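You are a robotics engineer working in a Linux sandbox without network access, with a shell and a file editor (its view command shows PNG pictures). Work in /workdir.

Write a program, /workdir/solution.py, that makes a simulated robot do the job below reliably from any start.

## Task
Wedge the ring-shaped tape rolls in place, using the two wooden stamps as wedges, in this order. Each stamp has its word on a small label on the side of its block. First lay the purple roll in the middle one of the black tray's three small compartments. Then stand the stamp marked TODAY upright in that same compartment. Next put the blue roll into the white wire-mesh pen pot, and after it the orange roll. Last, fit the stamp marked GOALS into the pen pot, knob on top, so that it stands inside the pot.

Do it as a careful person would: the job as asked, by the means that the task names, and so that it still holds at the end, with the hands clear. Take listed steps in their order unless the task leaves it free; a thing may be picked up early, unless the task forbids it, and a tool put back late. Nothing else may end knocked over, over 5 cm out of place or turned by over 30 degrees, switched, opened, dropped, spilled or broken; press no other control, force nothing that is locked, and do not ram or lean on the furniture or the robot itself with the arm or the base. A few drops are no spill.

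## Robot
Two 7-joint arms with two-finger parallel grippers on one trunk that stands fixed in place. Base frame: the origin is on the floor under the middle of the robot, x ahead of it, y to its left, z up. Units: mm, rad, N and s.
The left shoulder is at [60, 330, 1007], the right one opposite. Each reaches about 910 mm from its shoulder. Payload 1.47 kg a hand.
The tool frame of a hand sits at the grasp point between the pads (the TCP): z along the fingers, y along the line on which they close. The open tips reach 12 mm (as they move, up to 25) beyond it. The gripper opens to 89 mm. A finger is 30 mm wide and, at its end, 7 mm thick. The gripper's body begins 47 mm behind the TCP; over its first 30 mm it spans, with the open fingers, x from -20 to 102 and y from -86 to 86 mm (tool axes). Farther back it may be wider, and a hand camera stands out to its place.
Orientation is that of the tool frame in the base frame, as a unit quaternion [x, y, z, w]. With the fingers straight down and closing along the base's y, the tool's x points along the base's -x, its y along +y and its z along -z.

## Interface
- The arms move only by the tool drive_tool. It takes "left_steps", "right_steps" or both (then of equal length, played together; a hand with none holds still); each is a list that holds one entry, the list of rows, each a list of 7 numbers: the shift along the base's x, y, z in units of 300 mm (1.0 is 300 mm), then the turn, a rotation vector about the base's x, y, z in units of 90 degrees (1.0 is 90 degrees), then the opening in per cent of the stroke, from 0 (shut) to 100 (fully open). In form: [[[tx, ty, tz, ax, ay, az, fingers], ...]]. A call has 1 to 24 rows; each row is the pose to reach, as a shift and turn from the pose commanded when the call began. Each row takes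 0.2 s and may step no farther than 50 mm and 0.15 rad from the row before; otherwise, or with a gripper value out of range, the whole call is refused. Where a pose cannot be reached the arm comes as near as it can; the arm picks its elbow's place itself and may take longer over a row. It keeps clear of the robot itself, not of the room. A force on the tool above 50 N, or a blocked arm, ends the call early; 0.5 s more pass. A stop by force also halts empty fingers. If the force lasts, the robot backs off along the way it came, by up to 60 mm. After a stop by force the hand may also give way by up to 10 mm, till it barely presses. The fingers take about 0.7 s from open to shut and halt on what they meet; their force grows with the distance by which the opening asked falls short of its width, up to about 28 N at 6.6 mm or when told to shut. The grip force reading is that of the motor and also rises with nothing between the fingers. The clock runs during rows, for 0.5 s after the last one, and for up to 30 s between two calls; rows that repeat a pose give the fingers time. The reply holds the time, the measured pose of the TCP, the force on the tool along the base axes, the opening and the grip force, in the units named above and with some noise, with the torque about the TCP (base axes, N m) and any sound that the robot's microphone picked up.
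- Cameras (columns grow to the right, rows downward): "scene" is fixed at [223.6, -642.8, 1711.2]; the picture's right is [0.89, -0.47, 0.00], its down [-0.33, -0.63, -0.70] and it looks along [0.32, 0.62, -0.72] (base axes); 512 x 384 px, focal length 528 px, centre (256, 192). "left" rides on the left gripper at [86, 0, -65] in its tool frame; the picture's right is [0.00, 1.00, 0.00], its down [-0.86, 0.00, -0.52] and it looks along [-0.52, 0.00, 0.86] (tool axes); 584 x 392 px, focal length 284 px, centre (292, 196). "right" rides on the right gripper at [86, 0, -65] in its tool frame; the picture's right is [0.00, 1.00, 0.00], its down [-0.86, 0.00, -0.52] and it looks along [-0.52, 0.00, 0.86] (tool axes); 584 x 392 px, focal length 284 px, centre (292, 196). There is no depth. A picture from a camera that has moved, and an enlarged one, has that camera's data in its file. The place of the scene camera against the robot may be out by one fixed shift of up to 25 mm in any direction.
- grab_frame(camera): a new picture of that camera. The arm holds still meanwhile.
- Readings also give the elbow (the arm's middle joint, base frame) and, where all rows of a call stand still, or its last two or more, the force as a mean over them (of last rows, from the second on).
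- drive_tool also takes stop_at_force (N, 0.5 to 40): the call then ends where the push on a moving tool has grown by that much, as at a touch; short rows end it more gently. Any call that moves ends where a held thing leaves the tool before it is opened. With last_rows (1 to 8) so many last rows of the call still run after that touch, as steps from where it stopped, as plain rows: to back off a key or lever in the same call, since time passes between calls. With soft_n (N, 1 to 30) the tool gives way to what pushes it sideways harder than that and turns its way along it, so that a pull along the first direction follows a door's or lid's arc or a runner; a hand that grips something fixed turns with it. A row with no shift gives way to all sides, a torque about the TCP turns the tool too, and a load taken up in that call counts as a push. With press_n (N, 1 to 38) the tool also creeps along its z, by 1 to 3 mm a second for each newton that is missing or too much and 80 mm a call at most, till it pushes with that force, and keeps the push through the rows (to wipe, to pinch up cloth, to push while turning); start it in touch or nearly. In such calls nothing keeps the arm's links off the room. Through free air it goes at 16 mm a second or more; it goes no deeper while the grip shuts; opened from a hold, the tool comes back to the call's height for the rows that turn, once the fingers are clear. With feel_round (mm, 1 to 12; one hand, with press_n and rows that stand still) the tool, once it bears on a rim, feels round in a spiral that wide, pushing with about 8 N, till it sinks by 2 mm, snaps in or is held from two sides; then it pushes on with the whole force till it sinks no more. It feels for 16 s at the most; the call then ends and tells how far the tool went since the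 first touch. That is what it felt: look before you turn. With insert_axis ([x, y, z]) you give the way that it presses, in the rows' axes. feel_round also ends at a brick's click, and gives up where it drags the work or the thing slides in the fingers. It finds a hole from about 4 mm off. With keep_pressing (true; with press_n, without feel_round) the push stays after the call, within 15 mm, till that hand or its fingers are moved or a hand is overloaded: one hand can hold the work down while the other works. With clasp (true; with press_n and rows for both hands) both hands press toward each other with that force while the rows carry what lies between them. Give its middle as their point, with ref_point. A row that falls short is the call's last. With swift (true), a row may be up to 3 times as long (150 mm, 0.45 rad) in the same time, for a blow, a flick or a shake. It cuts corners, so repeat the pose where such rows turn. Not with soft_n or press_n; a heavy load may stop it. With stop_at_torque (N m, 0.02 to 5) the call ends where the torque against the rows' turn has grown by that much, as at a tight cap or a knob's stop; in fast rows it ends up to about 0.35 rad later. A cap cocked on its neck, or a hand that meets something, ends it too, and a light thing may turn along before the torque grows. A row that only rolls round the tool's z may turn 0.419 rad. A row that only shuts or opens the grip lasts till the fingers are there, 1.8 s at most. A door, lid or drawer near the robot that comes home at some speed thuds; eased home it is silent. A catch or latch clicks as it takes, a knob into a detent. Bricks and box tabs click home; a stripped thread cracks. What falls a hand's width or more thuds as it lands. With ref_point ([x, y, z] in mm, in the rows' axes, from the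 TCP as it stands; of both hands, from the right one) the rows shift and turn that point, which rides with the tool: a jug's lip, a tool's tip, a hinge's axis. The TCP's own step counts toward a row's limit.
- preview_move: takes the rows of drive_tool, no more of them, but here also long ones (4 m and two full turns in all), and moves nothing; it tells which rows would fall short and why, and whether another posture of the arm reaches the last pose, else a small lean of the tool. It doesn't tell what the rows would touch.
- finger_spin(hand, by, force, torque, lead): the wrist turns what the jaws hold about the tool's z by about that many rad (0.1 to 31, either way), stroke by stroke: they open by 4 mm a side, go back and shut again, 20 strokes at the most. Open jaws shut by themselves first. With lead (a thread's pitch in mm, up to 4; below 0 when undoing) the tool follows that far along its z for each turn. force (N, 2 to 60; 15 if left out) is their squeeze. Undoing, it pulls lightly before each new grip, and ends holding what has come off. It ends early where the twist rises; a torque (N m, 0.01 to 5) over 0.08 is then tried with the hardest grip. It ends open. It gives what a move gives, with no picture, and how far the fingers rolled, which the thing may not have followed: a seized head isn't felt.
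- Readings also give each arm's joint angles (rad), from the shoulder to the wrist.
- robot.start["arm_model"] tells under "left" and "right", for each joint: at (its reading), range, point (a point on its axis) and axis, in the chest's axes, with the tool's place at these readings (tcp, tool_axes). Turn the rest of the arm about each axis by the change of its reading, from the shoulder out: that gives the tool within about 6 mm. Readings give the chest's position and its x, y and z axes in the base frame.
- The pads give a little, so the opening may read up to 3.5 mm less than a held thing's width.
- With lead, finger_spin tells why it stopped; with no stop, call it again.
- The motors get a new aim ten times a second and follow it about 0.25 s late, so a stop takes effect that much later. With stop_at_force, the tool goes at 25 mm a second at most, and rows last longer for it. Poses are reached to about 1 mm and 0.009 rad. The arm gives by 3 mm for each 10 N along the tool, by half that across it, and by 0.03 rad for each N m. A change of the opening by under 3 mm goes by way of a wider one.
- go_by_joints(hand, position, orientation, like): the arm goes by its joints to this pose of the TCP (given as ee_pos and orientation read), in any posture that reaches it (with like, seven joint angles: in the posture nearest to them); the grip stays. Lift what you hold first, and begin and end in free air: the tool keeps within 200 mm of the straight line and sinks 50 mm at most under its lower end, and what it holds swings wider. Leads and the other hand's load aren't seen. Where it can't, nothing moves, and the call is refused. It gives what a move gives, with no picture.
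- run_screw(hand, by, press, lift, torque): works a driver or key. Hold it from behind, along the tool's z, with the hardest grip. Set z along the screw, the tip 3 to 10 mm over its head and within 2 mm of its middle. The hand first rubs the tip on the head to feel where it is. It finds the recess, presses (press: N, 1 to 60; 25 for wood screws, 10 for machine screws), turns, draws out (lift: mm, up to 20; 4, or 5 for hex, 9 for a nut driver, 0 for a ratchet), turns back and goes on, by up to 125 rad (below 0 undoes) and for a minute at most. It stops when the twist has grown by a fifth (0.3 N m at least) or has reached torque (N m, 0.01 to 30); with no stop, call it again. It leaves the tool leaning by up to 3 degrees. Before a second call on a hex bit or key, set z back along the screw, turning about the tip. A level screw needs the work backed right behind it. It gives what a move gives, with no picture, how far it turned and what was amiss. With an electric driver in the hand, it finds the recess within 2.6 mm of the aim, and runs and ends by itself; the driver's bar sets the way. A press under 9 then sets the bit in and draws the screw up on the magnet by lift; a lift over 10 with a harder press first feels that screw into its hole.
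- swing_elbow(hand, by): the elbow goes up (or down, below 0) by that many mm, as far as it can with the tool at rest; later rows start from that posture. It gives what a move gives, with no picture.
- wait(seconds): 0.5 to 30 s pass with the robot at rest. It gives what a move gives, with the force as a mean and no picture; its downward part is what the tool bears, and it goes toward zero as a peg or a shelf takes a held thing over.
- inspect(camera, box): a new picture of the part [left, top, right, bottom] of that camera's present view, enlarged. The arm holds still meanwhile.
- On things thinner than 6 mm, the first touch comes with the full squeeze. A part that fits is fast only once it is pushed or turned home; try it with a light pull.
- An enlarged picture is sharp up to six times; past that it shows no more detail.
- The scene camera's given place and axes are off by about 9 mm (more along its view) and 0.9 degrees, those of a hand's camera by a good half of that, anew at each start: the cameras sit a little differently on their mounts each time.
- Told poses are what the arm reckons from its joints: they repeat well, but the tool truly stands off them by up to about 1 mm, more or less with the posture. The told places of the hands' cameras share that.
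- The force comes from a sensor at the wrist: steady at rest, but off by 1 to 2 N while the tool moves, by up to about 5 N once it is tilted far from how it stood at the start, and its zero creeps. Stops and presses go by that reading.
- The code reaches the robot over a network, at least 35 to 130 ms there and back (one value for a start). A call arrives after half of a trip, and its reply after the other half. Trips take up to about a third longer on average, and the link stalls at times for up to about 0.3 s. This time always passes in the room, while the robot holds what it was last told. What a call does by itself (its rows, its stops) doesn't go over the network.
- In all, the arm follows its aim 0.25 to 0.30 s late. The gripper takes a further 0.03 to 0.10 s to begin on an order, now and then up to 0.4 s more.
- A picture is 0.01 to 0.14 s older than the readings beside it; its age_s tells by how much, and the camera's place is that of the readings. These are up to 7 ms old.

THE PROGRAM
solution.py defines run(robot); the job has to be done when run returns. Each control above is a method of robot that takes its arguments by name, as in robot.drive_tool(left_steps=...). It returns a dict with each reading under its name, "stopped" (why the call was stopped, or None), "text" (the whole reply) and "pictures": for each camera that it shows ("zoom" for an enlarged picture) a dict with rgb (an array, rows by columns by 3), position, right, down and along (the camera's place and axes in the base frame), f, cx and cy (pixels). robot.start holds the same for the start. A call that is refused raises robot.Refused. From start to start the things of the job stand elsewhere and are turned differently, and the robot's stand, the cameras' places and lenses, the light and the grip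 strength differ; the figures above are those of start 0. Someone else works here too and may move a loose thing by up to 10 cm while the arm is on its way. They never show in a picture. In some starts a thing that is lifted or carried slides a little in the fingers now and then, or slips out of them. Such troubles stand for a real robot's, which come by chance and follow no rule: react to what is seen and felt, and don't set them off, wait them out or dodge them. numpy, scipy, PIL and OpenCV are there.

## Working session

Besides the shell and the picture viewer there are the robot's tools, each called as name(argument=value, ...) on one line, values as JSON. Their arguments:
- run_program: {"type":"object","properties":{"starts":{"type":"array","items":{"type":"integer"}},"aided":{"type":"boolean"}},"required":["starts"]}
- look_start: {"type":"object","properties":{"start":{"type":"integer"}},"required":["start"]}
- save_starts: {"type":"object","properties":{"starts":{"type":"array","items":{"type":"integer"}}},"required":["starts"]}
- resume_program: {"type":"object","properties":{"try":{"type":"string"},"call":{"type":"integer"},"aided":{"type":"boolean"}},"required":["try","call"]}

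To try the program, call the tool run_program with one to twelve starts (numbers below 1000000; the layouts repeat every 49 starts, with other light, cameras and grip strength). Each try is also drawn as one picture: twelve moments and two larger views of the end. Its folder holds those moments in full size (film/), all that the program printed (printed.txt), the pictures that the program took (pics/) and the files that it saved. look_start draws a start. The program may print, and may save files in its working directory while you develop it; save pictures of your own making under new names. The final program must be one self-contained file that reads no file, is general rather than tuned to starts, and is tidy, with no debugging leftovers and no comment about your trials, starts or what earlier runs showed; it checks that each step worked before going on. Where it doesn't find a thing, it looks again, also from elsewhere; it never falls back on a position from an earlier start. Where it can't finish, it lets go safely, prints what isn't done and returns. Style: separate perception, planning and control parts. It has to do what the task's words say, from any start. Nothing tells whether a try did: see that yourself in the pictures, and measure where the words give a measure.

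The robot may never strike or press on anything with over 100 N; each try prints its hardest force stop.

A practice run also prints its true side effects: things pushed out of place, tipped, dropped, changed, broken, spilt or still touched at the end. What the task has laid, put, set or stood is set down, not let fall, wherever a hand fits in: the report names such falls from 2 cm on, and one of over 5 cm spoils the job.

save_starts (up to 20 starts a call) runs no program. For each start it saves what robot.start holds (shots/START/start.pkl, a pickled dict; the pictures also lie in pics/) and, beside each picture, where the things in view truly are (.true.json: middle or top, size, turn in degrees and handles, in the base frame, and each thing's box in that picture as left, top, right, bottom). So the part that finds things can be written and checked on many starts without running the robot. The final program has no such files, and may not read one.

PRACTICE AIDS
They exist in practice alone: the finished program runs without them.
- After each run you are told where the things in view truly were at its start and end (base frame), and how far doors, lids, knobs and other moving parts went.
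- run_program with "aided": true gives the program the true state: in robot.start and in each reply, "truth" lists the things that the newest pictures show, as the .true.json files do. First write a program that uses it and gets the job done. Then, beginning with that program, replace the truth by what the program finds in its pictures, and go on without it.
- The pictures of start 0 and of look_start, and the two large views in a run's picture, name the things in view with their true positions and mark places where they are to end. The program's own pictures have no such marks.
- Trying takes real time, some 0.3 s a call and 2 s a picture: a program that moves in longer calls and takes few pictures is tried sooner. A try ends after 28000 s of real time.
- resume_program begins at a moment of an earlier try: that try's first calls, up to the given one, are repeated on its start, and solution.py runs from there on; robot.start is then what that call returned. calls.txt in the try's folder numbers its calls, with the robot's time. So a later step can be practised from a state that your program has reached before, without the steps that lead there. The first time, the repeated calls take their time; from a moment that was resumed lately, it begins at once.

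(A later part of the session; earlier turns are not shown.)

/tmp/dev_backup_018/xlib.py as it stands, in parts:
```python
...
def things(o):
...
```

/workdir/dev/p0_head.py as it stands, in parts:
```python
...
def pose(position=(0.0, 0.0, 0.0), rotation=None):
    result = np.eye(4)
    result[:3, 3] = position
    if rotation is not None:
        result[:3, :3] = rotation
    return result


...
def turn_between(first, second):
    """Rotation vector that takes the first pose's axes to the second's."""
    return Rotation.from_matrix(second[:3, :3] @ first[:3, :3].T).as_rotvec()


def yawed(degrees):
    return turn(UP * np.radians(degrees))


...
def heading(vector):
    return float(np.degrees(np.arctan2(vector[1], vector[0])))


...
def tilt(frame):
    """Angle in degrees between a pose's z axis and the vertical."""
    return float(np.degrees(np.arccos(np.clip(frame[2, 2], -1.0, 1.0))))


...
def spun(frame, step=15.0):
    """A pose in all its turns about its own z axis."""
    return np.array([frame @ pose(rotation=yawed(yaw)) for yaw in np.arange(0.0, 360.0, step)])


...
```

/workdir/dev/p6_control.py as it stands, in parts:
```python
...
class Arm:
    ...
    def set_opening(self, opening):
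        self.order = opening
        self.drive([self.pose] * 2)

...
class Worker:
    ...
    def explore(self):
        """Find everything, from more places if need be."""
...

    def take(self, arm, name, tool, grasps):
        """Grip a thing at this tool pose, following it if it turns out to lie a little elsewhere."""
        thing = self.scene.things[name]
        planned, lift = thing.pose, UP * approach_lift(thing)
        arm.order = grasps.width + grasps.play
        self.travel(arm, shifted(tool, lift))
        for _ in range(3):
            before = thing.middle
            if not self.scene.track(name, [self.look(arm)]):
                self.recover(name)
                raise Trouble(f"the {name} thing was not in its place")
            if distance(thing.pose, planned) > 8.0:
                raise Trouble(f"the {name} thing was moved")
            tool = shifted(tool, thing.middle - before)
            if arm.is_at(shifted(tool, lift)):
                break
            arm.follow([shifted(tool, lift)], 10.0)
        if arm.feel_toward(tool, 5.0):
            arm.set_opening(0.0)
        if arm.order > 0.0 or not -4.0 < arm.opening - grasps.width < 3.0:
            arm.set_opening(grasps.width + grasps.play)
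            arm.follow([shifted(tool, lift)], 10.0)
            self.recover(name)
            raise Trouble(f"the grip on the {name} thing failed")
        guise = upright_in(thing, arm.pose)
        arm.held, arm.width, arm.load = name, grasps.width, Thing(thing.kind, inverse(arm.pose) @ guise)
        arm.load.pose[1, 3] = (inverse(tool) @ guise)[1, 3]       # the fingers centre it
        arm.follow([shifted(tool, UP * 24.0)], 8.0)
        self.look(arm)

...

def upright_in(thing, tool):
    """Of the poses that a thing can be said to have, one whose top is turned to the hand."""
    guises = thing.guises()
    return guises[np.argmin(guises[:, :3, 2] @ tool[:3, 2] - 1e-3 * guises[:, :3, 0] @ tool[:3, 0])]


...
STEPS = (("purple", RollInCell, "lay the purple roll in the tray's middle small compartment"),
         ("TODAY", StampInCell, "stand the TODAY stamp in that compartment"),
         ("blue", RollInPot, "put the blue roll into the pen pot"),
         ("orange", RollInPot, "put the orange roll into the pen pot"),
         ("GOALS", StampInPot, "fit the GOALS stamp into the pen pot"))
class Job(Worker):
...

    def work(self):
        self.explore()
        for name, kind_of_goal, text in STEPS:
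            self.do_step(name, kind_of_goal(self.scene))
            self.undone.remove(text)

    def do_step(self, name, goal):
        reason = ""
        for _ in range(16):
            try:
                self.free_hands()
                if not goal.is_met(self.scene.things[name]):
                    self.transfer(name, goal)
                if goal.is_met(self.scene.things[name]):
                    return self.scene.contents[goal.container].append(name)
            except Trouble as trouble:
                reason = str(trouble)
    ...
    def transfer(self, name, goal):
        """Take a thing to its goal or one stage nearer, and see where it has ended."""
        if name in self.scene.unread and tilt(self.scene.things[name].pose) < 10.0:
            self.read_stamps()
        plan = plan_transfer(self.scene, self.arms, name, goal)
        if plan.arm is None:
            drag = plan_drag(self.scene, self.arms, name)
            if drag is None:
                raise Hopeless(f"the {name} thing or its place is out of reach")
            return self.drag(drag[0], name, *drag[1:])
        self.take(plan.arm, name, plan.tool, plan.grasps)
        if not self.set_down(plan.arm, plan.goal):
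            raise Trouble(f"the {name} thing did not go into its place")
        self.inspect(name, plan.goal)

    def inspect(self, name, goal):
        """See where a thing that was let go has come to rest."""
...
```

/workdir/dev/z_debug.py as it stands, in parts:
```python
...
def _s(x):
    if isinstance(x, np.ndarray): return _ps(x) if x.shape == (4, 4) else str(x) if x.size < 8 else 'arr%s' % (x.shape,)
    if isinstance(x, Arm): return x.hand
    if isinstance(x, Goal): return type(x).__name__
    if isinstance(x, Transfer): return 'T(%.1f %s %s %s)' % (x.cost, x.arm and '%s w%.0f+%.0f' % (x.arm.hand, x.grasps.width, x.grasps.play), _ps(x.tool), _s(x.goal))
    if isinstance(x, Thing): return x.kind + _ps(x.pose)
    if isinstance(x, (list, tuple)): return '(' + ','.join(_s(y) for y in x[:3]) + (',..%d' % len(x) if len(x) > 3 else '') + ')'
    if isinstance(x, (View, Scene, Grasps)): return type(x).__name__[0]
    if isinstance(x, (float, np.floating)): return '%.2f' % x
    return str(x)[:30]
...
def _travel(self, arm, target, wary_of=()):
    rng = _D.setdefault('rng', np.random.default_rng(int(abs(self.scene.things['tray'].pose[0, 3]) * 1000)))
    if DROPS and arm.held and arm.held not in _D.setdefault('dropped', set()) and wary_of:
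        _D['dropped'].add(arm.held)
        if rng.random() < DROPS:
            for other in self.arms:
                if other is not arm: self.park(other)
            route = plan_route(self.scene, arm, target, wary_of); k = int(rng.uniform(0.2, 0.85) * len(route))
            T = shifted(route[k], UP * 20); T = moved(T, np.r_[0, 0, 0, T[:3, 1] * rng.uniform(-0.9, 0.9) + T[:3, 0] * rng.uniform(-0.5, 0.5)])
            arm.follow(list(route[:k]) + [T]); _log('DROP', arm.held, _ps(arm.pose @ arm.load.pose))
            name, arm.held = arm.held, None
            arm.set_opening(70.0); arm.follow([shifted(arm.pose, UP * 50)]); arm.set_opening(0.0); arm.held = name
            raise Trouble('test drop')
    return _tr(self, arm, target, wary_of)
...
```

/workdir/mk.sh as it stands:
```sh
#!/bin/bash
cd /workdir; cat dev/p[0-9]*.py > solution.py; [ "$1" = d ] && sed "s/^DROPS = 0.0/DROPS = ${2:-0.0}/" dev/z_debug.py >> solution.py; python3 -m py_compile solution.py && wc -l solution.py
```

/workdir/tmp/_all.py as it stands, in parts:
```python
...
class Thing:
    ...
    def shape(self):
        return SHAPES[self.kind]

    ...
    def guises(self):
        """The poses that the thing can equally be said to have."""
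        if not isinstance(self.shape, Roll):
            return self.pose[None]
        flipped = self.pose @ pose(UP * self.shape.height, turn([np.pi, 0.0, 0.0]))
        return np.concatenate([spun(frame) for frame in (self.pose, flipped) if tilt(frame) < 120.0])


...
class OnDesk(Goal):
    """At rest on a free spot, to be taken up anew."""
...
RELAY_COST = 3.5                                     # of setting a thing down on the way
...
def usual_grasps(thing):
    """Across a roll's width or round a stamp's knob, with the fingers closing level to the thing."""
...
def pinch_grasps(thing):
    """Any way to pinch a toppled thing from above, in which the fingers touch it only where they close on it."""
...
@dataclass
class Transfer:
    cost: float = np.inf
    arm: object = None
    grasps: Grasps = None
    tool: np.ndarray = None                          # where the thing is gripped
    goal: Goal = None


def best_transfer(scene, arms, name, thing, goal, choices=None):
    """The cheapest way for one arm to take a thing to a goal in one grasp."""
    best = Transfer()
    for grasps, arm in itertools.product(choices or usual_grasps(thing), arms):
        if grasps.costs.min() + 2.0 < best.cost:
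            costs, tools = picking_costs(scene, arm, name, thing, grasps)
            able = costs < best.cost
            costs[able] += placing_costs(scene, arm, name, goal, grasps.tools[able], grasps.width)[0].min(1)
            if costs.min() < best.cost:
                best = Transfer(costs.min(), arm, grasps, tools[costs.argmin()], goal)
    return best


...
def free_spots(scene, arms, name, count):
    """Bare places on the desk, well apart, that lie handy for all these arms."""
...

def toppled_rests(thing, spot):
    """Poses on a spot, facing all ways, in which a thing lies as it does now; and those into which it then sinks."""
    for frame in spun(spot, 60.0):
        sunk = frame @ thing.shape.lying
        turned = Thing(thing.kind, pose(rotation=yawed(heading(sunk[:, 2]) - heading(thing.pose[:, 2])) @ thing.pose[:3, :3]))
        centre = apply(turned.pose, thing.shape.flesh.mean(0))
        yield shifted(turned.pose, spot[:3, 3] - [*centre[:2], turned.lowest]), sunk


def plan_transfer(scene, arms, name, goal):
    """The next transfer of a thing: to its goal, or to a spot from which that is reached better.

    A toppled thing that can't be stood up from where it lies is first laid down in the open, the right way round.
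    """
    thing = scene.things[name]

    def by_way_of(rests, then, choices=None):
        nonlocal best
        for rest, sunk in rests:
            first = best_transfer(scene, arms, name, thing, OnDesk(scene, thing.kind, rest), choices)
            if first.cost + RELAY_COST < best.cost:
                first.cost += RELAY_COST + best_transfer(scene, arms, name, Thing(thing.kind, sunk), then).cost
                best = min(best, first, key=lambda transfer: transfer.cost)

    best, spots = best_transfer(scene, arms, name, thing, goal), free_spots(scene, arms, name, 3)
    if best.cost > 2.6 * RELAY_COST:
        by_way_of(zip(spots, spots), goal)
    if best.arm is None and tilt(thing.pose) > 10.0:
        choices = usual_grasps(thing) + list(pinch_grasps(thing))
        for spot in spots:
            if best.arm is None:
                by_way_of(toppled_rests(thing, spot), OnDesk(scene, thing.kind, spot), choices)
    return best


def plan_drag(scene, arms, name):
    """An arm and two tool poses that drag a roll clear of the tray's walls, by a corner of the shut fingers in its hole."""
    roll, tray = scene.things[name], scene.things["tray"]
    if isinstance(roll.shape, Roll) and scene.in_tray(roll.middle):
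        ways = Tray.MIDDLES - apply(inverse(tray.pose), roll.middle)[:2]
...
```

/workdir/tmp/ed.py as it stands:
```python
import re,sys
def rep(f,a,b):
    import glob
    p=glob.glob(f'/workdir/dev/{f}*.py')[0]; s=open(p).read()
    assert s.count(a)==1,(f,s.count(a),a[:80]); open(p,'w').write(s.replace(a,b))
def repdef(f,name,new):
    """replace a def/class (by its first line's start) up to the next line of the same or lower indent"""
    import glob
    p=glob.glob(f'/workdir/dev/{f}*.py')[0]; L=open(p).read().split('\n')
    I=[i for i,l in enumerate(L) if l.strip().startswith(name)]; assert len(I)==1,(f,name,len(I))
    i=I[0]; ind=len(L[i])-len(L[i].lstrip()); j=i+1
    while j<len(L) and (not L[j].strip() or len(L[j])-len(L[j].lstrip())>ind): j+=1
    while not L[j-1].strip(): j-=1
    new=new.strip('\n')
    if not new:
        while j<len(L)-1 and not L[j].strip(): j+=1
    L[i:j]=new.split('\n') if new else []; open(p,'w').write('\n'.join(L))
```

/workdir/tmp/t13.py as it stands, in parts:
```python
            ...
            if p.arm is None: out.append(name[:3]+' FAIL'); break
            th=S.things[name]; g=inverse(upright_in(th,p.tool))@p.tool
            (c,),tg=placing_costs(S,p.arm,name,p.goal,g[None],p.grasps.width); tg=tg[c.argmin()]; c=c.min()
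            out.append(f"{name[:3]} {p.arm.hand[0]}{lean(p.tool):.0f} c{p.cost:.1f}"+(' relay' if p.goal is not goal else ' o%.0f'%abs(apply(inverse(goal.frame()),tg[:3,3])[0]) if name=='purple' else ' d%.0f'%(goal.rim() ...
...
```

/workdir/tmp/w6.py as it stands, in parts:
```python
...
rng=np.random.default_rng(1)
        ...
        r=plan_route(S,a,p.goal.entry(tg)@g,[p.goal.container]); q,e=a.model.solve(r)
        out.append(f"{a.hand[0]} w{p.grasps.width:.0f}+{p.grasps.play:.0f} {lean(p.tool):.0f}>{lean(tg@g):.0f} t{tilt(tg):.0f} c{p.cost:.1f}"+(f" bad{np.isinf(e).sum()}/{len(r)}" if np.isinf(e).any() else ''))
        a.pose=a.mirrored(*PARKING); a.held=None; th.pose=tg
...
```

```bash
cd /workdir; export OMP_NUM_THREADS=1; ( (for m in sdA sdB ; do timeout 280 python3 tmp/w6.py $m 0 3 11 13; done) > tmp/o1.txt 2>&1 & (for m in stC rtA rdA; do timeout 180 python3 tmp/w6.py $m 4 25 28; done) > tmp/o2.txt 2>&1; wait); cat tmp/o1.txt tmp/o2.txt
```

```text
sdA 0 [248.  81.] H-38 | l w31+15 18>72 t0 c17.8 | l w31+15 36>36 t0 c7.2 11s
sdA 0 [-226.  -56.] H62 | r w16+15 5>5 t90 c12.5 | l w31+15 45>45 t0 c17.5 | l w31+15 36>36 t0 c7.3 25s
sdA 0 [144. 142.] H19 | l w16+15 15>15 t90 c12.7 | r w31+15 45>45 t0 c17.4 | l w31+15 36>36 t0 c7.2 24s
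sdA 3 [-131. -274.] H55 | r w31+15 32>58 t0 c13.4 | l w31+15 0>0 t0 c2.2 7s
sdA 3 [-237. -166.] H-180 | l w31+15 18>72 t0 c27.7 | l w31+15 0>0 t0 c2.4 6s
sdA 3 [-216. -280.] H-101 | r w31+15 26>64 t0 c12.3 | l w31+15 0>0 t0 c2.2 6s
sdA 11 [  92. -199.] H-148 | r w31+15 45>45 t0 c24.5 bad2/18 | l w31+15 52>52 t0 c12.4 21s
sdA 11 [246. -90.] H2 | r w16+15 5>5 t90 c12.7 | r w31+15 45>45 t0 c22.3 | l w31+15 52>52 t0 c12.4 30s
sdA 11 [-147.  171.] H16 | l w31+15 26>64 t0 c21.9 | l w31+15 52>52 t0 c12.4 17s
sdA 13 [ -53. -182.] H98 | l w31+15 45>45 t0 c12.6 | l w31+15 0>0 t0 c2.2 6s
sdA 13 [-105. -290.] H128 | l w62+15 5>5 t90 c12.5 | r w31+15 45>45 t0 c12.4 | l w31+15 0>0 t0 c2.4 19s
sdA 13 [ 419. -105.] H-107 | r w31+15 5>5 t90 c12.6 | l w31+15 45>45 t0 c12.2 | l w31+15 0>0 t0 c2.2 21s
sdB 0 [309.  64.] H52 | l w30+15 5>5 t108 c13.0 | l w31+15 36>72 t0 c19.1 | l w31+15 36>36 t0 c7.1 22s
sdB 0 [-187.   53.] H-162 | r w30+15 5>5 t108 c12.3 | l w31+15 63>45 t0 c19.2 | l w31+15 36>36 t0 c7.3 22s
sdB 0 [191. 185.] H109 | l w31+15 36>72 t0 c19.7 | l w31+15 36>36 t0 c7.2 9s
sdB 3 [-189. -248.] H145 | l w31+15 63>45 t0 c16.9 | l w31+15 0>0 t0 c2.3 6s
sdB 3 [-153. -280.] H-11 | r w16+15 23>23 t108 c13.3 | l w31+15 63>45 t0 c13.8 | l w31+15 0>0 t0 c2.3 21s
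sdB 3 [-169.   82.] H-53 | r w30+15 15>15 t108 c13.0 | r w31+15 63>45 t0 c14.2 | l w31+15 0>0 t0 c2.3 21s
sdB 11 [190. -59.] H92 | r w30+15 5>5 t108 c13.3 | r w31+15 63>45 t0 c23.9 | l w31+15 52>52 t0 c12.4 26s
sdB 11 [ 136. -231.] H135 | r w31+15 36>72 t0 c25.9 | l w31+15 52>52 t0 c12.7 17s
sdB 11 [-140.  152.] H-98 | l w31+15 5>5 t108 c12.6 | r w31+15 63>45 t0 c23.9 | l w31+15 52>52 t0 c12.4 30s
sdB 13 [190.   9.] H-9 | r w30+15 25>25 t108 c13.9 | l w31+15 2>2 t108 c11.7 | l w31+15 2>2 t108 c11.7 | l w31+15 2>2 t108 c11.7 34s
sdB 13 [-173. -352.] H-87 | l w31+15 63>45 t0 c15.2 | l w31+15 0>0 t0 c2.2 6s
sdB 13 [ -84. -220.] H10 | l w31+15 2>2 t108 c11.9 | l w31+15 2>2 t108 c11.9 | r w31+15 2>2 t108 c12.0 | l w31+15 36>72 t0 c14.4 30s
stC 4 [-51.  -4.] H-179 | l w62+15 5>5 t118 c12.4 | r w31+15 45>45 t0 c12.2 | l w31+15 0>0 t0 c2.4 24s
stC 4 [113.  90.] H11 | l w62+15 5>5 t118 c13.8 | r w31+15 18>72 t0 c12.9 | l w31+15 0>0 t0 c2.2 21s
stC 4 [ 8. -3.] H-19 | r w62+15 15>15 t118 c13.1 | r w31+15 45>45 t0 c12.2 | l w31+15 0>0 t0 c2.4 25s
stC 25 [118. -93.] H-82 | r w62+15 5>5 t118 c15.1 | r w31+15 45>45 t0 c12.5 | l w31+15 10>10 t0 c2.7 20s
stC 25 [ 64. -13.] H-16 | l w62+15 5>5 t118 c13.7 | r w31+15 18>72 t0 c13.3 | l w31+15 10>10 t0 c2.5 20s
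stC 25 [36. 23.] H27 | l w62+15 5>5 t118 c13.6 | r w31+15 18>72 t0 c13.3 | l w31+15 10>10 t0 c2.5 19s
stC 28 [112.  12.] H153 | l w62+15 5>5 t118 c13.0 | l w31+15 45>45 t0 c12.8 | l w31+15 0>0 t0 c2.4 25s
stC 28 [122.  25.] H-174 | l w62+15 5>5 t118 c12.9 | l w31+15 45>45 t0 c12.8 | l w31+15 0>0 t0 c2.4 19s
rtA 4 [-13. -81.] H55 | r w42+15 23>72 t0 c15.0 | l w42+15 0>0 t0 c4.3 17s
rtA 4 [-61.  -3.] H-97 | r w42+15 26>64 t0 c7.8 2s
rtA 4 [  4. -85.] H134 | l w10+15 0>15 t90 c12.4 | r w42+15 38>52 t0 c7.7 4s
rtA 25 [3. 2.] H-179 | l w42+15 20>25 t90 c11.1 | r w42+15 45>45 t0 c9.3 13s
rtA 25 [-99.  70.] H156 | r w42+15 20>90 t90 c11.3 bad15/34 | l w42+15 38>52 t0 c6.5 7s
rtA 25 [ 80. -68.] H-161 | r w10+15 0>0 t90 c12.1 | r w42+15 38>52 t0 c8.3 4s
rtA 28 [-86. -92.] H-142 | l w42+7 23>72 t0 c22.5 | r w42+15 0>0 t0 c4.3 12s
rtA 28 [101.  83.] H80 | l w42+15 25>25 t90 c12.5 | l w42+15 38>52 t0 c7.0 8s
rtA 28 [62. 74.] H11 | l w10+15 5>5 t90 c12.5 | r w42+15 38>52 t0 c7.7 5s
rdA 4 [-56. 163.] H19 | r w42+7 23>72 t0 c22.8 bad4/41 | l w42+15 0>0 t0 c4.3 13s
rdA 4 [170. 135.] H105 | l w42+15 45>45 t0 c10.3 2s
rdA 4 [  66. -366.] H134 | r w42+15 38>52 t0 c8.4 1s
rdA 25 [ 130. -332.] H84 | r w42+15 18>72 t0 c17.9 | r w42+15 0>0 t0 c4.4 12s
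rdA 25 [  87. -404.] H-153 | r w42+15 38>52 t0 c8.0 1s
rdA 25 [ 137. -257.] H2 | r w42+15 20>20 t90 c12.5 | r w42+15 38>52 t0 c8.3 4s
rdA 28 [-269.  296.] H-175 | l w20+15 15>0 t90 c11.3 | l w42+15 45>45 t0 c8.9 9s
rdA 28 [ -91. -170.] H172 | r w42+15 18>72 t0 c11.9 2s
rdA 28 [-243.  114.] H42 | r w42+15 23>72 t0 c14.3 1s
```

```bash
cd /workdir && cat > tmp/e33.py <<'EOF'
from ed import *
repdef('p5','def toppled_rests','''
def toppled_rests(thing, spot):
    """Poses on a spot, facing all ways, in which a thing lies as it does now; and those into which it then sinks."""
    for frame in spun(spot, 60.0):
        lying = frame @ thing.shape.lying
        axes = yawed(heading(lying[:, 2]) - heading(thing.pose[:, 2])) @ thing.pose[:3, :3]
        centre = axes @ thing.shape.flesh.mean(0)
        rest = pose(spot[:3, 3] - [*centre[:2], Thing(thing.kind, pose(rotation=axes)).lowest], axes)
        yield rest, rest if 85.0 < tilt(rest) < 112.0 else lying
''')
repdef('p5','def plan_transfer','''
def plan_transfer(scene, arms, name, goal):
    """The next transfer of a thing: to its goal, or to a spot from which that is reached better.

    A toppled thing that can't be stood up from where it lies is first laid down in the open, the right way round.
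    """
    thing = scene.things[name]

    def cost_from(rest, aim):
        return RELAY_COST + best_transfer(scene, arms, name, Thing(thing.kind, rest), aim).cost

    def by_way_of(rest, onward, choices=None):
        if onward >= best.cost:
            return best
        first = best_transfer(scene, arms, name, thing, OnDesk(scene, thing.kind, rest), choices)
        first.cost += onward
        return first if first.cost < best.cost else best

    best = best_transfer(scene, arms, name, thing, goal)
    spots = free_spots(scene, arms, name, 3) if best.cost > 2.6 * RELAY_COST else []
    costs = [cost_from(spot, goal) for spot in spots]
    for spot, onward in zip(spots, costs):
        best = by_way_of(spot, onward)
    for spot, onward in zip(spots, costs):
        if tilt(thing.pose) > 10.0 and best.cost > onward + 4.5 * RELAY_COST:
            choices = usual_grasps(thing) + list(pinch_grasps(thing))
            for rest, sunk in toppled_rests(thing, spot):
                best = by_way_of(rest, onward + cost_from(sunk, OnDesk(scene, thing.kind, spot)), choices)
    return best
''')
repdef('p5','class Transfer','''
class Transfer:
    cost: float = np.inf
    arm: object = None
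    goal: Goal = None
    tool: np.ndarray = None                          # where the thing is gripped
    grasp: np.ndarray = None                         # the same in the thing's frame
    width: float = 0.0
    play: float = 0.0
''')
rep('p5','''                best = Transfer(costs.min(), arm, grasps, tools[costs.argmin()], goal)
''','''                index = costs.argmin()
                best = Transfer(costs[index], arm, goal, tools[index], grasps.tools[index], grasps.width, grasps.play)
''')
repdef('p6','def upright_in','')
rep('p6','''    def take(self, arm, name, tool, grasps):
        """Grip a thing at this tool pose, following it if it turns out to lie a little elsewhere."""
        thing = self.scene.things[name]
''','''    def take(self, name, plan):
        """Grip a thing as planned, following it if it turns out to lie a little elsewhere."""
        thing, arm, tool = self.scene.things[name], plan.arm, plan.tool
''')
rep('p6','''        arm.order = grasps.width + grasps.play
''','''        arm.order = plan.width + plan.play
''')
rep('p6','''arm.opening - grasps.width < 3.0:
            arm.set_opening(grasps.width + grasps.play)''','''arm.opening - plan.width < 3.0:
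            arm.set_opening(plan.width + plan.play)''')
rep('p6','''        guise = upright_in(thing, arm.pose)
        arm.held, arm.width, arm.load = name, grasps.width,''','''        guise = min(thing.guises(), key=lambda frame: np.linalg.norm(turn_between(frame @ plan.grasp, tool)))
        arm.held, arm.width, arm.load = name, plan.width,''')
rep('p6','self.take(plan.arm, name, plan.tool, plan.grasps)','self.take(name, plan)')
rep('p6','''    def work(self):
        self.explore()
        for name, kind_of_goal, text in STEPS:
            self.do_step(name, kind_of_goal(self.scene))
            self.undone.remove(text)
''','''    def work(self):
        self.explore()
        for name, kind_of_goal, text in STEPS:
            self.do_step(name, kind_of_goal(self.scene))
            self.undone.remove(text)
        self.review()

    def review(self):
        """See that the first stamp still stands in its compartment, and put it back if it does not."""
        name, kind_of_goal, text = STEPS[1]
        self.undone.append(text)
        self.scene.contents["tray"].remove(name)
        self.inspect(name, kind_of_goal(self.scene))
        self.do_step(name, kind_of_goal(self.scene))
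        self.undone.remove(text)
''')
rep('z_debug',"x.grasps.width, x.grasps.play","x.width, x.play")
rep('z_debug',"k = int(rng.uniform(0.2, 0.85) * len(route))","k = int(rng.uniform(0.5, 0.97) * len(route))")
EOF
cd tmp && python3 e33.py && cd .. && sed -i 's/p.grasps.width/p.width/g; s/p.grasps.play/p.play/g; s/g=inverse(upright_in(th,p.tool))@p.tool/g=p.grasp/' tmp/t13.py tmp/w6.py; export OMP_NUM_THREADS=1; ( (for m in sdB ; do timeout 280 python3 tmp/w6.py $m 13 3; done; python3 tmp/t13.py 0 11 20) > tmp/o1.txt 2>&1 & (for m in rtA sdA; do timeout 250 python3 tmp/w6.py $m 4 25 ; done) > tmp/o2.txt 2>&1; wait); cat tmp/o1.txt tmp/o2.txt; sed -n '/def free_hands/,/^STEPS/p' dev/p6_control.py
```

```text
sdB 13 [-274. -229.] H52 | l w16+15 18>18 t108 c20.3 | l w31+15 36>72 t0 c14.4 | l w31+15 0>0 t0 c2.4 18s
sdB 13 [ 208. -106.] H-162 | r w30+15 5>5 t108 c20.0 | l w31+15 63>45 t0 c14.1 | l w31+15 0>0 t0 c2.2 19s
sdB 13 [ 412. -146.] H-11 | r w30+15 5>5 t108 c19.7 | r w31+15 36>72 t0 c14.1 | l w31+15 0>0 t0 c2.2 20s
sdB 3 [-169.   82.] H-53 | r w30+15 15>15 t108 c20.5 | r w31+15 63>45 t0 c14.2 | l w31+15 0>0 t0 c2.3 23s
sdB 3 [ -61. -258.] H-58 | r w30+15 15>15 t108 c20.6 | l w31+15 63>45 t0 c13.8 | l w31+15 0>0 t0 c2.3 24s
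sdB 3 [ 69. 292.] H101 | l w31+15 63>45 t0 c20.0 | l w31+15 0>0 t0 c2.2 7s
0 pur r44 c10.6 o16 | TOD l28 c1.7 | blu l36 c7.0 d-3 | ora l36 c7.5 | GOA r0 c11.3 relay | GOA l36 c7.3 25s
11 pur r0 c4.1 o16 | TOD r0 c0.5 | blu l52 c10.6 d-3 | ora l52 c11.4 | GOA r0 c16.3 relay | GOA l52 c12.4 36s
20 pur r0 c4.1 o16 | TOD r0 c0.4 | blu l0 c3.3 d-3 | ora l0 c4.0 | GOA r0 c2.0 9s
rtA 4 [-13. -81.] H55 | r w42+15 23>72 t0 c15.0 | l w42+15 0>0 t0 c4.3 13s
rtA 4 [-61.  -3.] H-97 | r w42+15 26>64 t0 c7.8 1s
rtA 4 [  4. -85.] H134 | l w10+15 0>15 t90 c20.3 | r w42+15 38>52 t0 c7.7 6s
rtA 25 [3. 2.] H-179 | l w42+15 20>25 t90 c19.0 | r w42+15 45>45 t0 c9.3 23s
rtA 25 [-99.  70.] H156 | r w42+15 20>20 t90 c18.4 | l w42+15 38>52 t0 c6.5 11s
rtA 25 [ 80. -68.] H-161 | r w10+15 0>0 t90 c20.2 | r w42+15 38>52 t0 c8.3 5s
sdA 4 [-146.  189.] H156 | r w31+15 45>45 t0 c12.4 | l w31+15 0>0 t0 c2.4 7s
sdA 4 [ 130. -306.] H-161 | r w62+15 5>5 t90 c18.9 | l w31+15 18>72 t0 c13.1 | l w31+15 0>0 t0 c2.3 24s
sdA 4 [124. 278.] H80 | l w31+15 45>45 t0 c13.6 | l w31+15 0>0 t0 c2.2 6s
sdA 25 [ 41. 218.] H11 | l w16+15 5>5 t90 c18.6 | l w31+15 26>64 t0 c12.3 | l w31+15 10>10 t0 c2.5 21s
sdA 25 [ 132. -306.] H84 | r w31+15 26>64 t0 c14.0 | l w31+15 10>10 t0 c2.5 7s
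sdA 25 [  65. -417.] H-153 | r w31+15 45>45 t0 c13.2 | l w31+15 10>10 t0 c2.7 7s
    def free_hands(self):
        """Set down whatever is still held, and find whatever has slipped out."""
        for arm in self.arms:
            if arm.held and arm.is_empty():
                name, arm.held = arm.held, None
                thing = self.scene.things[name]
                last_seen, thing.pose = thing.middle, pose((*arm.pose[:2, 3], self.scene.desk.height))
                self.recover(name, [last_seen])
            elif arm.held:
                self.put_aside(arm)


# ======================================================================================
# Control: the job
# ======================================================================================

STEPS = (("purple", RollInCell, "lay the purple roll in the tray's middle small compartment"),
```

```bash
cd /workdir && ./mk.sh d 0.6
```

```text
2209 solution.py
```

run_program(starts=[12,16,18,19,21,22], aided=true)

```text
start 12: the program ran to its end; ended at 1222 s after 516 calls; force stops 0; side effects: tray was pushed out of place; picture: runs/019_start12/film.png
truly, at the start (base frame, mm): washi tape roll middle [657.0, -286.0, 760.0], turned 2.0 degrees; tray top [726.0, 40.0, 754.0], turned 160.0 degrees; rubber stamp middle [417.0, -139.0, 789.0], turned -138.0 degrees; washi tape roll middle [476.0, 253.0, 757.0], turned -165.0 degrees; pen pot middle [512.0, 426.0, 799.0], turned -44.0 degrees; washi tape roll middle [387.0, 357.0, 755.0], turned 42.0 degrees; rubber stamp middle [390.0, -590.0, 789.0], turned 169.0 degrees; pen pot top [512.0, 426.0, 754.0], turned -44.0 degrees
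truly, at the end (base frame, mm): washi tape roll middle [615.0, 129.0, 764.0], turned -34.0 degrees; tray top [626.0, 122.0, 754.0], turned 148.0 degrees; rubber stamp middle [630.0, -192.0, 789.0], turned -166.0 degrees; washi tape roll middle [476.0, 253.0, 757.0], turned -165.0 degrees; pen pot middle [512.0, 426.0, 799.0], turned -44.0 degrees; washi tape roll middle [387.0, 357.0, 755.0], turned 42.0 degrees; rubber stamp middle [390.0, -590.0, 789.0], turned 169.0 degrees
truly, parts that move: pink sticker book cover turns from 0 (shut) to 180 (open) degrees: -0 at the start, -0 to -0 on the way, -0 at the end; yellow notebook cover turns from 0 (shut) to 180 (open) degrees: 0 at the start, 0 to 0 on the way, 0 at the end; key ring turns from 0 (shut) to 120 (open) degrees: -3.5 at the start, -3.5 to -3.5 on the way, -3.5 at the end; zip pull turns from 0 (shut) to 25 (open) degrees: -5.5 at the start, -5.5 to -5.5 on the way, -5.5 at the end; lobster clasp turns from 0 (shut) to 110 (open) degrees: -1.4 at the start, -1.4 to -1.4 on the way, -1.4 at the end; white memo book cover turns from 0 (shut) to 180 (open) degrees: -0 at the start, -0 to -0 on the way, -0 at the end; black sticker album cover turns from 0 (shut) to 180 (open) degrees: -0 at the start, -0 to -0 on the way, -0 at the end; grey notebook cover turns from 0 (shut) to 180 (open) degrees: -0 at the start, -0 to -0 on the way, -0 at the end
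Stopped: lost sight of the tray thing
Not done: stand the TODAY stamp in that compartment
Not done: put the blue roll into the pen pot
Not done: put the orange roll into the pen pot
Not done: fit the GOALS stamp into the pen pot

start 16: the program ran to its end; ended at 672 s after 306 calls; force stops 0; side effects: stamp on the floor; picture: runs/019_start16/film.png
truly, at the start (base frame, mm): washi tape roll middle [662.0, -296.0, 760.0], turned 87.0 degrees; tray top [780.0, -54.0, 754.0], turned 55.0 degrees; rubber stamp middle [728.0, -367.0, 789.0], turned 154.0 degrees; washi tape roll middle [576.0, 255.0, 757.0], turned -152.0 degrees; pen pot middle [715.0, 274.0, 799.0], turned -29.0 degrees; washi tape roll middle [603.0, 503.0, 755.0], turned -158.0 degrees; rubber stamp middle [523.0, -423.0, 789.0], turned -64.0 degrees; pen pot top [715.0, 274.0, 754.0], turned -29.0 degrees
truly, at the end (base frame, mm): washi tape roll middle [768.0, -74.0, 764.0], turned -2.0 degrees; tray top [781.0, -55.0, 754.0], turned 55.0 degrees; rubber stamp middle [788.0, -44.0, 793.0], turned 144.0 degrees; washi tape roll middle [715.0, 280.0, 761.0], turned -162.0 degrees; pen pot middle [715.0, 274.0, 799.0], turned -29.0 degrees; washi tape roll middle [717.0, 283.0, 774.0], turned 141.0 degrees; rubber stamp middle [426.0, 352.0, 15.0], turned -114.0 degrees
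truly, parts that move: pink sticker book cover turns from 0 (shut) to 180 (open) degrees: -0 at the start, -0 to -0 on the way, -0 at the end; white memo book cover turns from 0 (shut) to 180 (open) degrees: -0 at the start, -0 to -0 on the way, -0 at the end; yellow notebook cover turns from 0 (shut) to 180 (open) degrees: 0 at the start, 0 to 0 on the way, 0 at the end; grey notebook cover turns from 0 (shut) to 180 (open) degrees: -0 at the start, -0 to -0 on the way, -0 at the end; lobster clasp turns from 0 (shut) to 110 (open) degrees: -1.4 at the start, -1.4 to -1.4 on the way, -1.4 at the end; zip pull turns from 0 (shut) to 25 (open) degrees: -5.5 at the start, -5.5 to -5.5 on the way, -5.5 at the end
Stopped: lost sight of the GOALS thing
Not done: fit the GOALS stamp into the pen pot

start 18: the program ran to its end; ended at 423 s after 213 calls; force stops 0; side effects: washi tape roll was let fall 5 cm into its place; picture: runs/019_start18/film.png
truly, at the start (base frame, mm): washi tape roll middle [557.0, -247.0, 760.0], turned 141.0 degrees; tray top [507.0, -30.0, 754.0], turned -90.0 degrees; rubber stamp middle [397.0, -249.0, 789.0], turned 62.0 degrees; washi tape roll middle [525.0, 309.0, 757.0], turned -178.0 degrees; pen pot middle [623.0, 257.0, 799.0], turned -82.0 degrees; washi tape roll middle [401.0, 342.0, 755.0], turned -42.0 degrees; rubber stamp middle [419.0, -431.0, 789.0], turned -117.0 degrees; pen pot top [623.0, 257.0, 754.0], turned -82.0 degrees; drawer tray middle [580.0, -30.0, 767.0], turned -90.0 degrees
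truly, at the end (base frame, mm): washi tape roll middle [506.0, -54.0, 764.0], turned 170.0 degrees; tray top [507.0, -32.0, 754.0], turned -89.0 degrees; rubber stamp middle [506.0, -19.0, 793.0], turned 0.0 degrees; washi tape roll middle [636.0, 251.0, 761.0], turned -33.0 degrees; pen pot middle [623.0, 257.0, 799.0], turned -82.0 degrees; washi tape roll middle [619.0, 272.0, 769.0], turned -35.0 degrees; rubber stamp middle [419.0, -431.0, 789.0], turned -117.0 degrees
truly, parts that move: pink sticker book cover turns from 0 (shut) to 180 (open) degrees: -0 at the start, -0 to -0 on the way, -0 at the end; key ring turns from 0 (shut) to 120 (open) degrees: -3.5 at the start, -3.5 to -3.5 on the way, -3.5 at the end; zip pull turns from 0 (shut) to 25 (open) degrees: -5.5 at the start, -5.5 to -5.5 on the way, -5.5 at the end; lobster clasp turns from 0 (shut) to 110 (open) degrees: -1.4 at the start, -1.4 to -1.4 on the way, -1.4 at the end; grey notebook cover turns from 0 (shut) to 180 (open) degrees: -0 at the start, -0 to -0 on the way, -0 at the end; white memo book cover turns from 0 (shut) to 180 (open) degrees: -0 at the start, -0 to -0 on the way, -0 at the end; black sticker album cover turns from 0 (shut) to 180 (open) degrees: -0 at the start, -0 to -0 on the way, -0 at the end; yellow notebook cover turns from 0 (shut) to 180 (open) degrees: 0 at the start, 0 to 0 on the way, 0 at the end
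Stopped: lost sight of the orange thing
Not done: put the orange roll into the pen pot
Not done: fit the GOALS stamp into the pen pot

start 19: the program ran to its end; ended at 575 s after 274 calls; force stops 0; side effects: washi purple was dropped, not set down; washi tape roll was let fall 8 cm into its place; picture: runs/019_start19/film.png
truly, at the start (base frame, mm): washi tape roll middle [694.0, -274.0, 760.0], turned -79.0 degrees; tray top [572.0, -6.0, 754.0], turned 179.0 degrees; rubber stamp middle [517.0, -484.0, 789.0], turned -75.0 degrees; washi tape roll middle [560.0, 233.0, 757.0], turned 170.0 degrees; pen pot middle [655.0, 179.0, 799.0], turned 172.0 degrees; washi tape roll middle [698.0, 517.0, 755.0], turned 8.0 degrees; rubber stamp middle [592.0, -505.0, 789.0], turned -152.0 degrees; pen pot top [655.0, 179.0, 754.0], turned 172.0 degrees; drawer tray middle [571.0, -79.0, 767.0], turned 179.0 degrees
truly, at the end (base frame, mm): washi tape roll middle [548.0, -16.0, 764.0], turned -58.0 degrees; tray top [572.0, -7.0, 754.0], turned 179.0 degrees; rubber stamp middle [584.0, -8.0, 793.0], turned 89.0 degrees; washi tape roll middle [666.0, 178.0, 761.0], turned 43.0 degrees; pen pot middle [655.0, 179.0, 799.0], turned 172.0 degrees; washi tape roll middle [665.0, 179.0, 774.0], turned 69.0 degrees; rubber stamp middle [656.0, 180.0, 818.0], turned 75.0 degrees; pen pot top [655.0, 179.0, 754.0], turned 172.0 degrees
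truly, parts that move: pink sticker book cover turns from 0 (shut) to 180 (open) degrees: -0 at the start, -0 to -0 on the way, -0 at the end; key ring turns from 0 (shut) to 120 (open) degrees: -3.5 at the start, -3.5 to -3.5 on the way, -3.5 at the end; zip pull turns from 0 (shut) to 25 (open) degrees: -5.5 at the start, -5.5 to -5.5 on the way, -5.5 at the end; white memo book cover turns from 0 (shut) to 180 (open) degrees: -0 at the start, -0 to -0 on the way, -0 at the end; yellow notebook cover turns from 0 (shut) to 180 (open) degrees: 0 at the start, 0 to 0 on the way, 0 at the end; grey notebook cover turns from 0 (shut) to 180 (open) degrees: -0 at the start, -0 to -0 on the way, -0 at the end; chain link turns from 0 (shut) to 110 (open) degrees: 0.3 at the start, 0.3 to 0.3 on the way, 0.3 at the end

start 21: the program ran to its end; ended at 307 s after 154 calls; force stops 0; side effects: stamp was dropped, not set down; rubber stamp was let fall 8 cm into its place; picture: runs/019_start21/film.png
truly, at the start (base frame, mm): washi tape roll middle [645.0, -267.0, 760.0], turned -81.0 degrees; tray top [547.0, -52.0, 754.0], turned -81.0 degrees; rubber stamp middle [648.0, -458.0, 789.0], turned 11.0 degrees; washi tape roll middle [550.0, 225.0, 757.0], turned 65.0 degrees; pen pot middle [679.0, 218.0, 799.0], turned -108.0 degrees; washi tape roll middle [682.0, 426.0, 755.0], turned -99.0 degrees; rubber stamp middle [687.0, -586.0, 789.0], turned 109.0 degrees; pen pot top [679.0, 218.0, 754.0], turned -108.0 degrees; drawer tray middle [619.0, -41.0, 767.0], turned -81.0 degrees
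truly, at the end (base frame, mm): washi tape roll middle [550.0, -75.0, 764.0], turned 16.0 degrees; tray top [547.0, -52.0, 754.0], turned -81.0 degrees; rubber stamp middle [545.0, -39.0, 793.0], turned 10.0 degrees; washi tape roll middle [679.0, 218.0, 761.0], turned 54.0 degrees; pen pot middle [679.0, 218.0, 799.0], turned -107.0 degrees; washi tape roll middle [680.0, 218.0, 774.0], turned -104.0 degrees; rubber stamp middle [679.0, 217.0, 818.0], turned 135.0 degrees; pen pot top [679.0, 218.0, 754.0], turned -107.0 degrees
truly, parts that move: pink sticker book cover turns from 0 (shut) to 180 (open) degrees: -0 at the start, -0 to -0 on the way, -0 at the end; white memo book cover turns from 0 (shut) to 180 (open) degrees: -0 at the start, -0 to -0 on the way, -0 at the end; yellow notebook cover turns from 0 (shut) to 180 (open) degrees: 0 at the start, 0 to 0 on the way, 0 at the end; grey notebook cover turns from 0 (shut) to 180 (open) degrees: -0 at the start, -0 to -0 on the way, -0 at the end; acrylic charm turns from 0 (shut) to 120 (open) degrees: -6.6 at the start, -6.6 to -6.6 on the way, -6.6 at the end

start 22: the program ran to its end; ended at 526 s after 247 calls; force stops 0; side effects: stamp was dropped, not set down; rubber stamp was let fall 8 cm into its place; picture: runs/019_start22/film.png
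truly, at the start (base frame, mm): washi tape roll middle [664.0, -204.0, 760.0], turned -154.0 degrees; tray top [782.0, -55.0, 754.0], turned 20.0 degrees; rubber stamp middle [463.0, -361.0, 789.0], turned -174.0 degrees; washi tape roll middle [502.0, 258.0, 757.0], turned 148.0 degrees; pen pot middle [616.0, 349.0, 799.0], turned -37.0 degrees; washi tape roll middle [437.0, 460.0, 755.0], turned -157.0 degrees; rubber stamp middle [617.0, -340.0, 789.0], turned 99.0 degrees; pen pot top [616.0, 349.0, 754.0], turned -37.0 degrees
truly, at the end (base frame, mm): washi tape roll middle [762.0, -64.0, 764.0], turned -151.0 degrees; tray top [783.0, -55.0, 754.0], turned 20.0 degrees; rubber stamp middle [795.0, -51.0, 793.0], turned 110.0 degrees; washi tape roll middle [603.0, 355.0, 761.0], turned 144.0 degrees; pen pot middle [617.0, 350.0, 799.0], turned -38.0 degrees; washi tape roll middle [630.0, 345.0, 770.0], turned -142.0 degrees; rubber stamp middle [628.0, 346.0, 818.0], turned -134.0 degrees
truly, parts that move: pink sticker book cover turns from 0 (shut) to 180 (open) degrees: -0 at the start, -0 to -0 on the way, -0 at the end; white memo book cover turns from 0 (shut) to 180 (open) degrees: -0 at the start, -0 to -0 on the way, -0 at the end; yellow notebook cover turns from 0 (shut) to 180 (open) degrees: 0 at the start, 0 to 0 on the way, 0 at the end; grey notebook cover turns from 0 (shut) to 180 (open) degrees: -0 at the start, -0 to -0 on the way, -0 at the end
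```

```bash
cd /workdir; cat > tmp/ev.sh <<'EOF'
#!/bin/bash
# events of a run
grep -h "DROP\|= search\|!!\|plan_transfer\|REFUSED\|END\|> drag\|put_aside\|Error\|left the" runs/$1/log.txt | sed -E 's/ +/ /g; s/S \(left,right\) //; s/\(\[[^]]*\],\[[^]]*\]\) //; s/\(V,V,V\) //; s/ cpu [0-9.]+//; s/\),\(0\.[0-2].*\)\)/))/' | cut -c1-${2:-150}
EOF
chmod +x tmp/ev.sh; tmp/ev.sh 019_start12 | head -60
```

```text
 42.9 c28 = plan_transfer purple RollInCell -> T(6.2 right w42+15 [655.6 -284.9 789.6 y-45 l20 r0] RollInCell)
 61.1 c30 !! Trouble the purple thing was moved
 61.1 c30 = plan_transfer purple RollInCell -> T(7.0 right w42+15 [662.1 -240.3 789.6 y-75 l20 r-0] RollInCell)
 66.0 c32 !! Trouble the purple thing was moved
 66.0 c32 = plan_transfer purple RollInCell -> T(7.4 right w42+15 [664.9 -214.8 789.6 y45 l20 r0] RollInCell)
 104.4 c53 = plan_transfer TODAY StampInCell -> T(1.5 left w31+15 [415.1 -140.5 815.8 y-18 l20 r-0] StampInCell) 
 139.1 c64 DROP TODAY [554.1 -93.9 847.0 y58.9 t45.7]
 143.3 c67 !! Trouble test drop
 183.9 c80 = search TODAY -> ((0.59,stamp[628.6 -59.8 797.5 y56 l58 r-29])) ERR [-0. 0.2 -0.5] yaw 1.0
 209.2 c89 = search TODAY -> ((0.66,stamp[628.6 -60.5 797.6 y-125 l-58 r29])) ERR [ 0. -0.6 -0.5] yaw 0.7
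 209.2 c89 = plan_transfer TODAY StampInCell -> T(18.3 left w31+15 [645.0 -7.6 788.0 y-93 l5 r0] OnDesk)
 258.2 c110 > put_aside left
 361.5 c181 = plan_transfer TODAY StampInCell -> T(16.2 left w31+15 [490.2 100.9 777.0 y-15 l5 r0] OnDesk)
 384.6 c189 = search TODAY -> ((0.61,stamp[546.3 64.1 768.8 y-124.5 t90.3])) ERR [-0.9 0.2 -0.4] yaw 0.5
 398.2 c195 = search TODAY -> ((0.63,stamp[546.1 64.4 768.3 y-124.6 t89.4])) ERR [-1. 0.5 -0.3] yaw 0.4
 398.2 c195 !! Trouble the TODAY thing was not in its place
 398.2 c195 = plan_transfer TODAY StampInCell -> T(5.9 right w31+15 [490.7 102.7 782.5 y145 l-37 r-0] StampInCell) 
 453.0 c216 = search TODAY -> ((0.66,stamp[546.8 64.5 765.3 y-125.4 t88.7]),(0.28,stamp[491.2 71.9 874.1 y-34 l-68 r-39]),(0.00,stamp[669.6 92.4 749.6
 466.1 c222 = search TODAY -> ((0.65,stamp[546.8 65.7 768.9 y54.7 t90.1])) ERR [-0. 0.2 -0.2] yaw -0.3
 466.1 c222 !! Trouble the grip on the TODAY thing failed
 466.1 c222 = plan_transfer TODAY StampInCell -> T(5.9 right w31+15 [491.7 104.6 782.2 y145 l-38 r0] StampInCell) 
 521.3 c242 = search TODAY -> ((0.68,stamp[546.7 64.7 768.3 y-126.1 t89.8]),(0.24,stamp[437.0 155.7 850.5 y34.0 t83.3]),(0.00,stamp[669.6 91.6 749.6 y
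 535.9 c248 = search TODAY -> ((0.64,stamp[546.8 65.9 769.0 y54.7 t90.2])) ERR [-1. 0.4 -0.2] yaw -0.3
 535.9 c248 !! Trouble the grip on the TODAY thing failed
 535.9 c248 = plan_transfer TODAY StampInCell -> T(5.9 right w31+15 [491.7 104.9 782.2 y145 l-38 r-0] StampInCell) 
 589.1 c268 = search TODAY -> ((0.71,stamp[547.3 65.7 768.0 y-125.9 t89.7]),(0.20,stamp[479.6 75.4 864.9 y29.0 t95.8]),(0.20,stamp[478.8 160.6 878.5 y
 589.1 c268 !! Trouble the grip on the TODAY thing failed
 589.1 c268 = plan_transfer TODAY StampInCell -> T(5.9 right w31+15 [492.7 105.2 781.8 y144 l-38 r-0] StampInCell) 
 644.3 c289 = search TODAY -> ((0.68,stamp[546.6 66.6 768.7 y-125.9 t89.5]),(0.26,stamp[490.4 75.0 877.1 y-36 l-67 r-34]),(0.18,stamp[480.1 161.8 878.
 657.2 c295 = search TODAY -> ((0.65,stamp[546.7 67.2 768.3 y54.4 t90.2])) ERR [-1. 0.9 -0.8] yaw 0.4
 657.2 c295 !! Trouble the grip on the TODAY thing failed
 657.2 c295 = plan_transfer TODAY StampInCell -> T(5.9 right w31+15 [491.8 106.5 781.5 y144 l-38 r-0] StampInCell) 
 711.4 c315 = search TODAY -> ((0.69,stamp[546.1 67.1 769.0 y53.4 t90.3]),(0.30,stamp[489.0 78.7 885.7 y-41 l-62 r-7]),(0.16,stamp[475.2 163.3 874.4 y
 724.4 c321 = search TODAY -> ((0.66,stamp[546.0 67.9 768.7 y-126.1 t89.8])) ERR [-0.6 -0.1 -0.2] yaw -0.1
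 724.4 c321 !! Trouble the grip on the TODAY thing failed
 724.4 c321 = plan_transfer TODAY StampInCell -> T(5.9 right w31+15 [491.5 107.7 782.3 y144 l-38 r-0] StampInCell) 
 777.7 c341 = search TODAY -> ((0.70,stamp[546.7 67.7 768.4 y-126.7 t90.0]),(0.28,stamp[439.7 157.7 849.6 y-140.7 t79.6]),(0.18,stamp[478.1 74.7 859.0
 777.7 c341 !! Trouble the grip on the TODAY thing failed
 777.7 c341 = plan_transfer TODAY StampInCell -> T(5.9 right w31+15 [492.7 108.2 781.9 y143 l-38 r-1] StampInCell) 
 834.5 c363 = search TODAY -> ((0.73,stamp[546.5 69.2 768.5 y53.0 t89.8]),(0.19,stamp[465.4 167.3 857.6 y-173.4 t87.5]),(0.12,stamp[334.8 212.6 761.6 
 834.5 c363 !! Trouble the grip on the TODAY thing failed
 834.5 c363 = plan_transfer TODAY StampInCell -> T(5.9 right w31+15 [492.6 109.8 782.2 y143 l-38 r-0] StampInCell) 
 889.2 c385 = search TODAY -> ((0.72,stamp[545.7 70.2 768.4 y-127.2 t89.7]),(0.22,stamp[464.7 167.7 861.2 y-171.0 t89.4]),(0.16,stamp[476.1 79.0 861.0
 889.2 c385 !! Trouble the grip on the TODAY thing failed
 889.2 c385 = plan_transfer TODAY StampInCell -> T(5.9 right w31+15 [492.0 110.9 782.2 y143 l-38 r0] StampInCell) 
 942.7 c406 = search TODAY -> ((0.70,stamp[545.2 70.2 768.4 y52.3 t89.7]),(0.27,stamp[429.4 130.8 832.2 y116.7 t48.3]),(0.18,stamp[438.1 160.1 852.8 y
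 955.3 c412 = search TODAY -> ((0.66,stamp[545.4 70.9 769.2 y-127.3 t89.9])) ERR [-0.6 0.5 0.3] yaw -0.3
 955.3 c412 !! Trouble the grip on the TODAY thing failed
 955.3 c412 = plan_transfer TODAY StampInCell -> T(5.9 right w31+15 [491.5 111.5 782.8 y143 l-38 r2] StampInCell) 
1009.7 c433 = search TODAY -> ((0.71,stamp[545.2 71.2 768.5 y52.1 t89.9]),(0.19,stamp[466.3 167.1 853.8 y7.0 t76.8]),(0.00,stamp[667.8 94.9 749.6 y58.
1009.7 c433 !! Trouble the grip on the TODAY thing failed
1009.7 c433 = plan_transfer TODAY StampInCell -> T(5.9 right w31+15 [492.0 112.7 782.0 y142 l-38 r-0] StampInCell) 
1066.4 c455 = search TODAY -> ((0.71,stamp[544.3 71.9 765.6 y51.5 t89.3]),(0.32,stamp[438.1 160.3 851.6 y40.0 t80.3]),(0.12,stamp[336.8 214.6 764.5 y-
1066.4 c455 !! Trouble the grip on the TODAY thing failed
1066.4 c455 = plan_transfer TODAY StampInCell -> T(6.7 right w31+15 [493.0 113.2 782.9 y142 l-37 r-1] StampInCell) 
1122.1 c476 = search TODAY -> ((0.66,stamp[544.1 72.8 766.4 y-129.2 t88.9]),(0.25,stamp[467.2 171.7 858.8 y10.4 t86.0]),(0.21,stamp[475.0 81.3 866.2 y
1136.0 c482 = search TODAY -> ((0.65,stamp[544.4 74.2 769.2 y51.6 t89.6])) ERR [-0.2 0.4 0.5] yaw -0.4
1136.0 c482 !! Trouble the grip on the TODAY thing failed
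1136.0 c482 = plan_transfer TODAY StampInCell -> T(5.9 right w31+15 [491.6 116.0 783.1 y142 l-38 r-0] StampInCell) 
1186.5 c501 = search tray (V,V) -> ((0.28,tray[586.5 59.3 749.6 y147.7 t0.0])) ERR [-0.3 -0.5 -0.4] yaw -0.3
```

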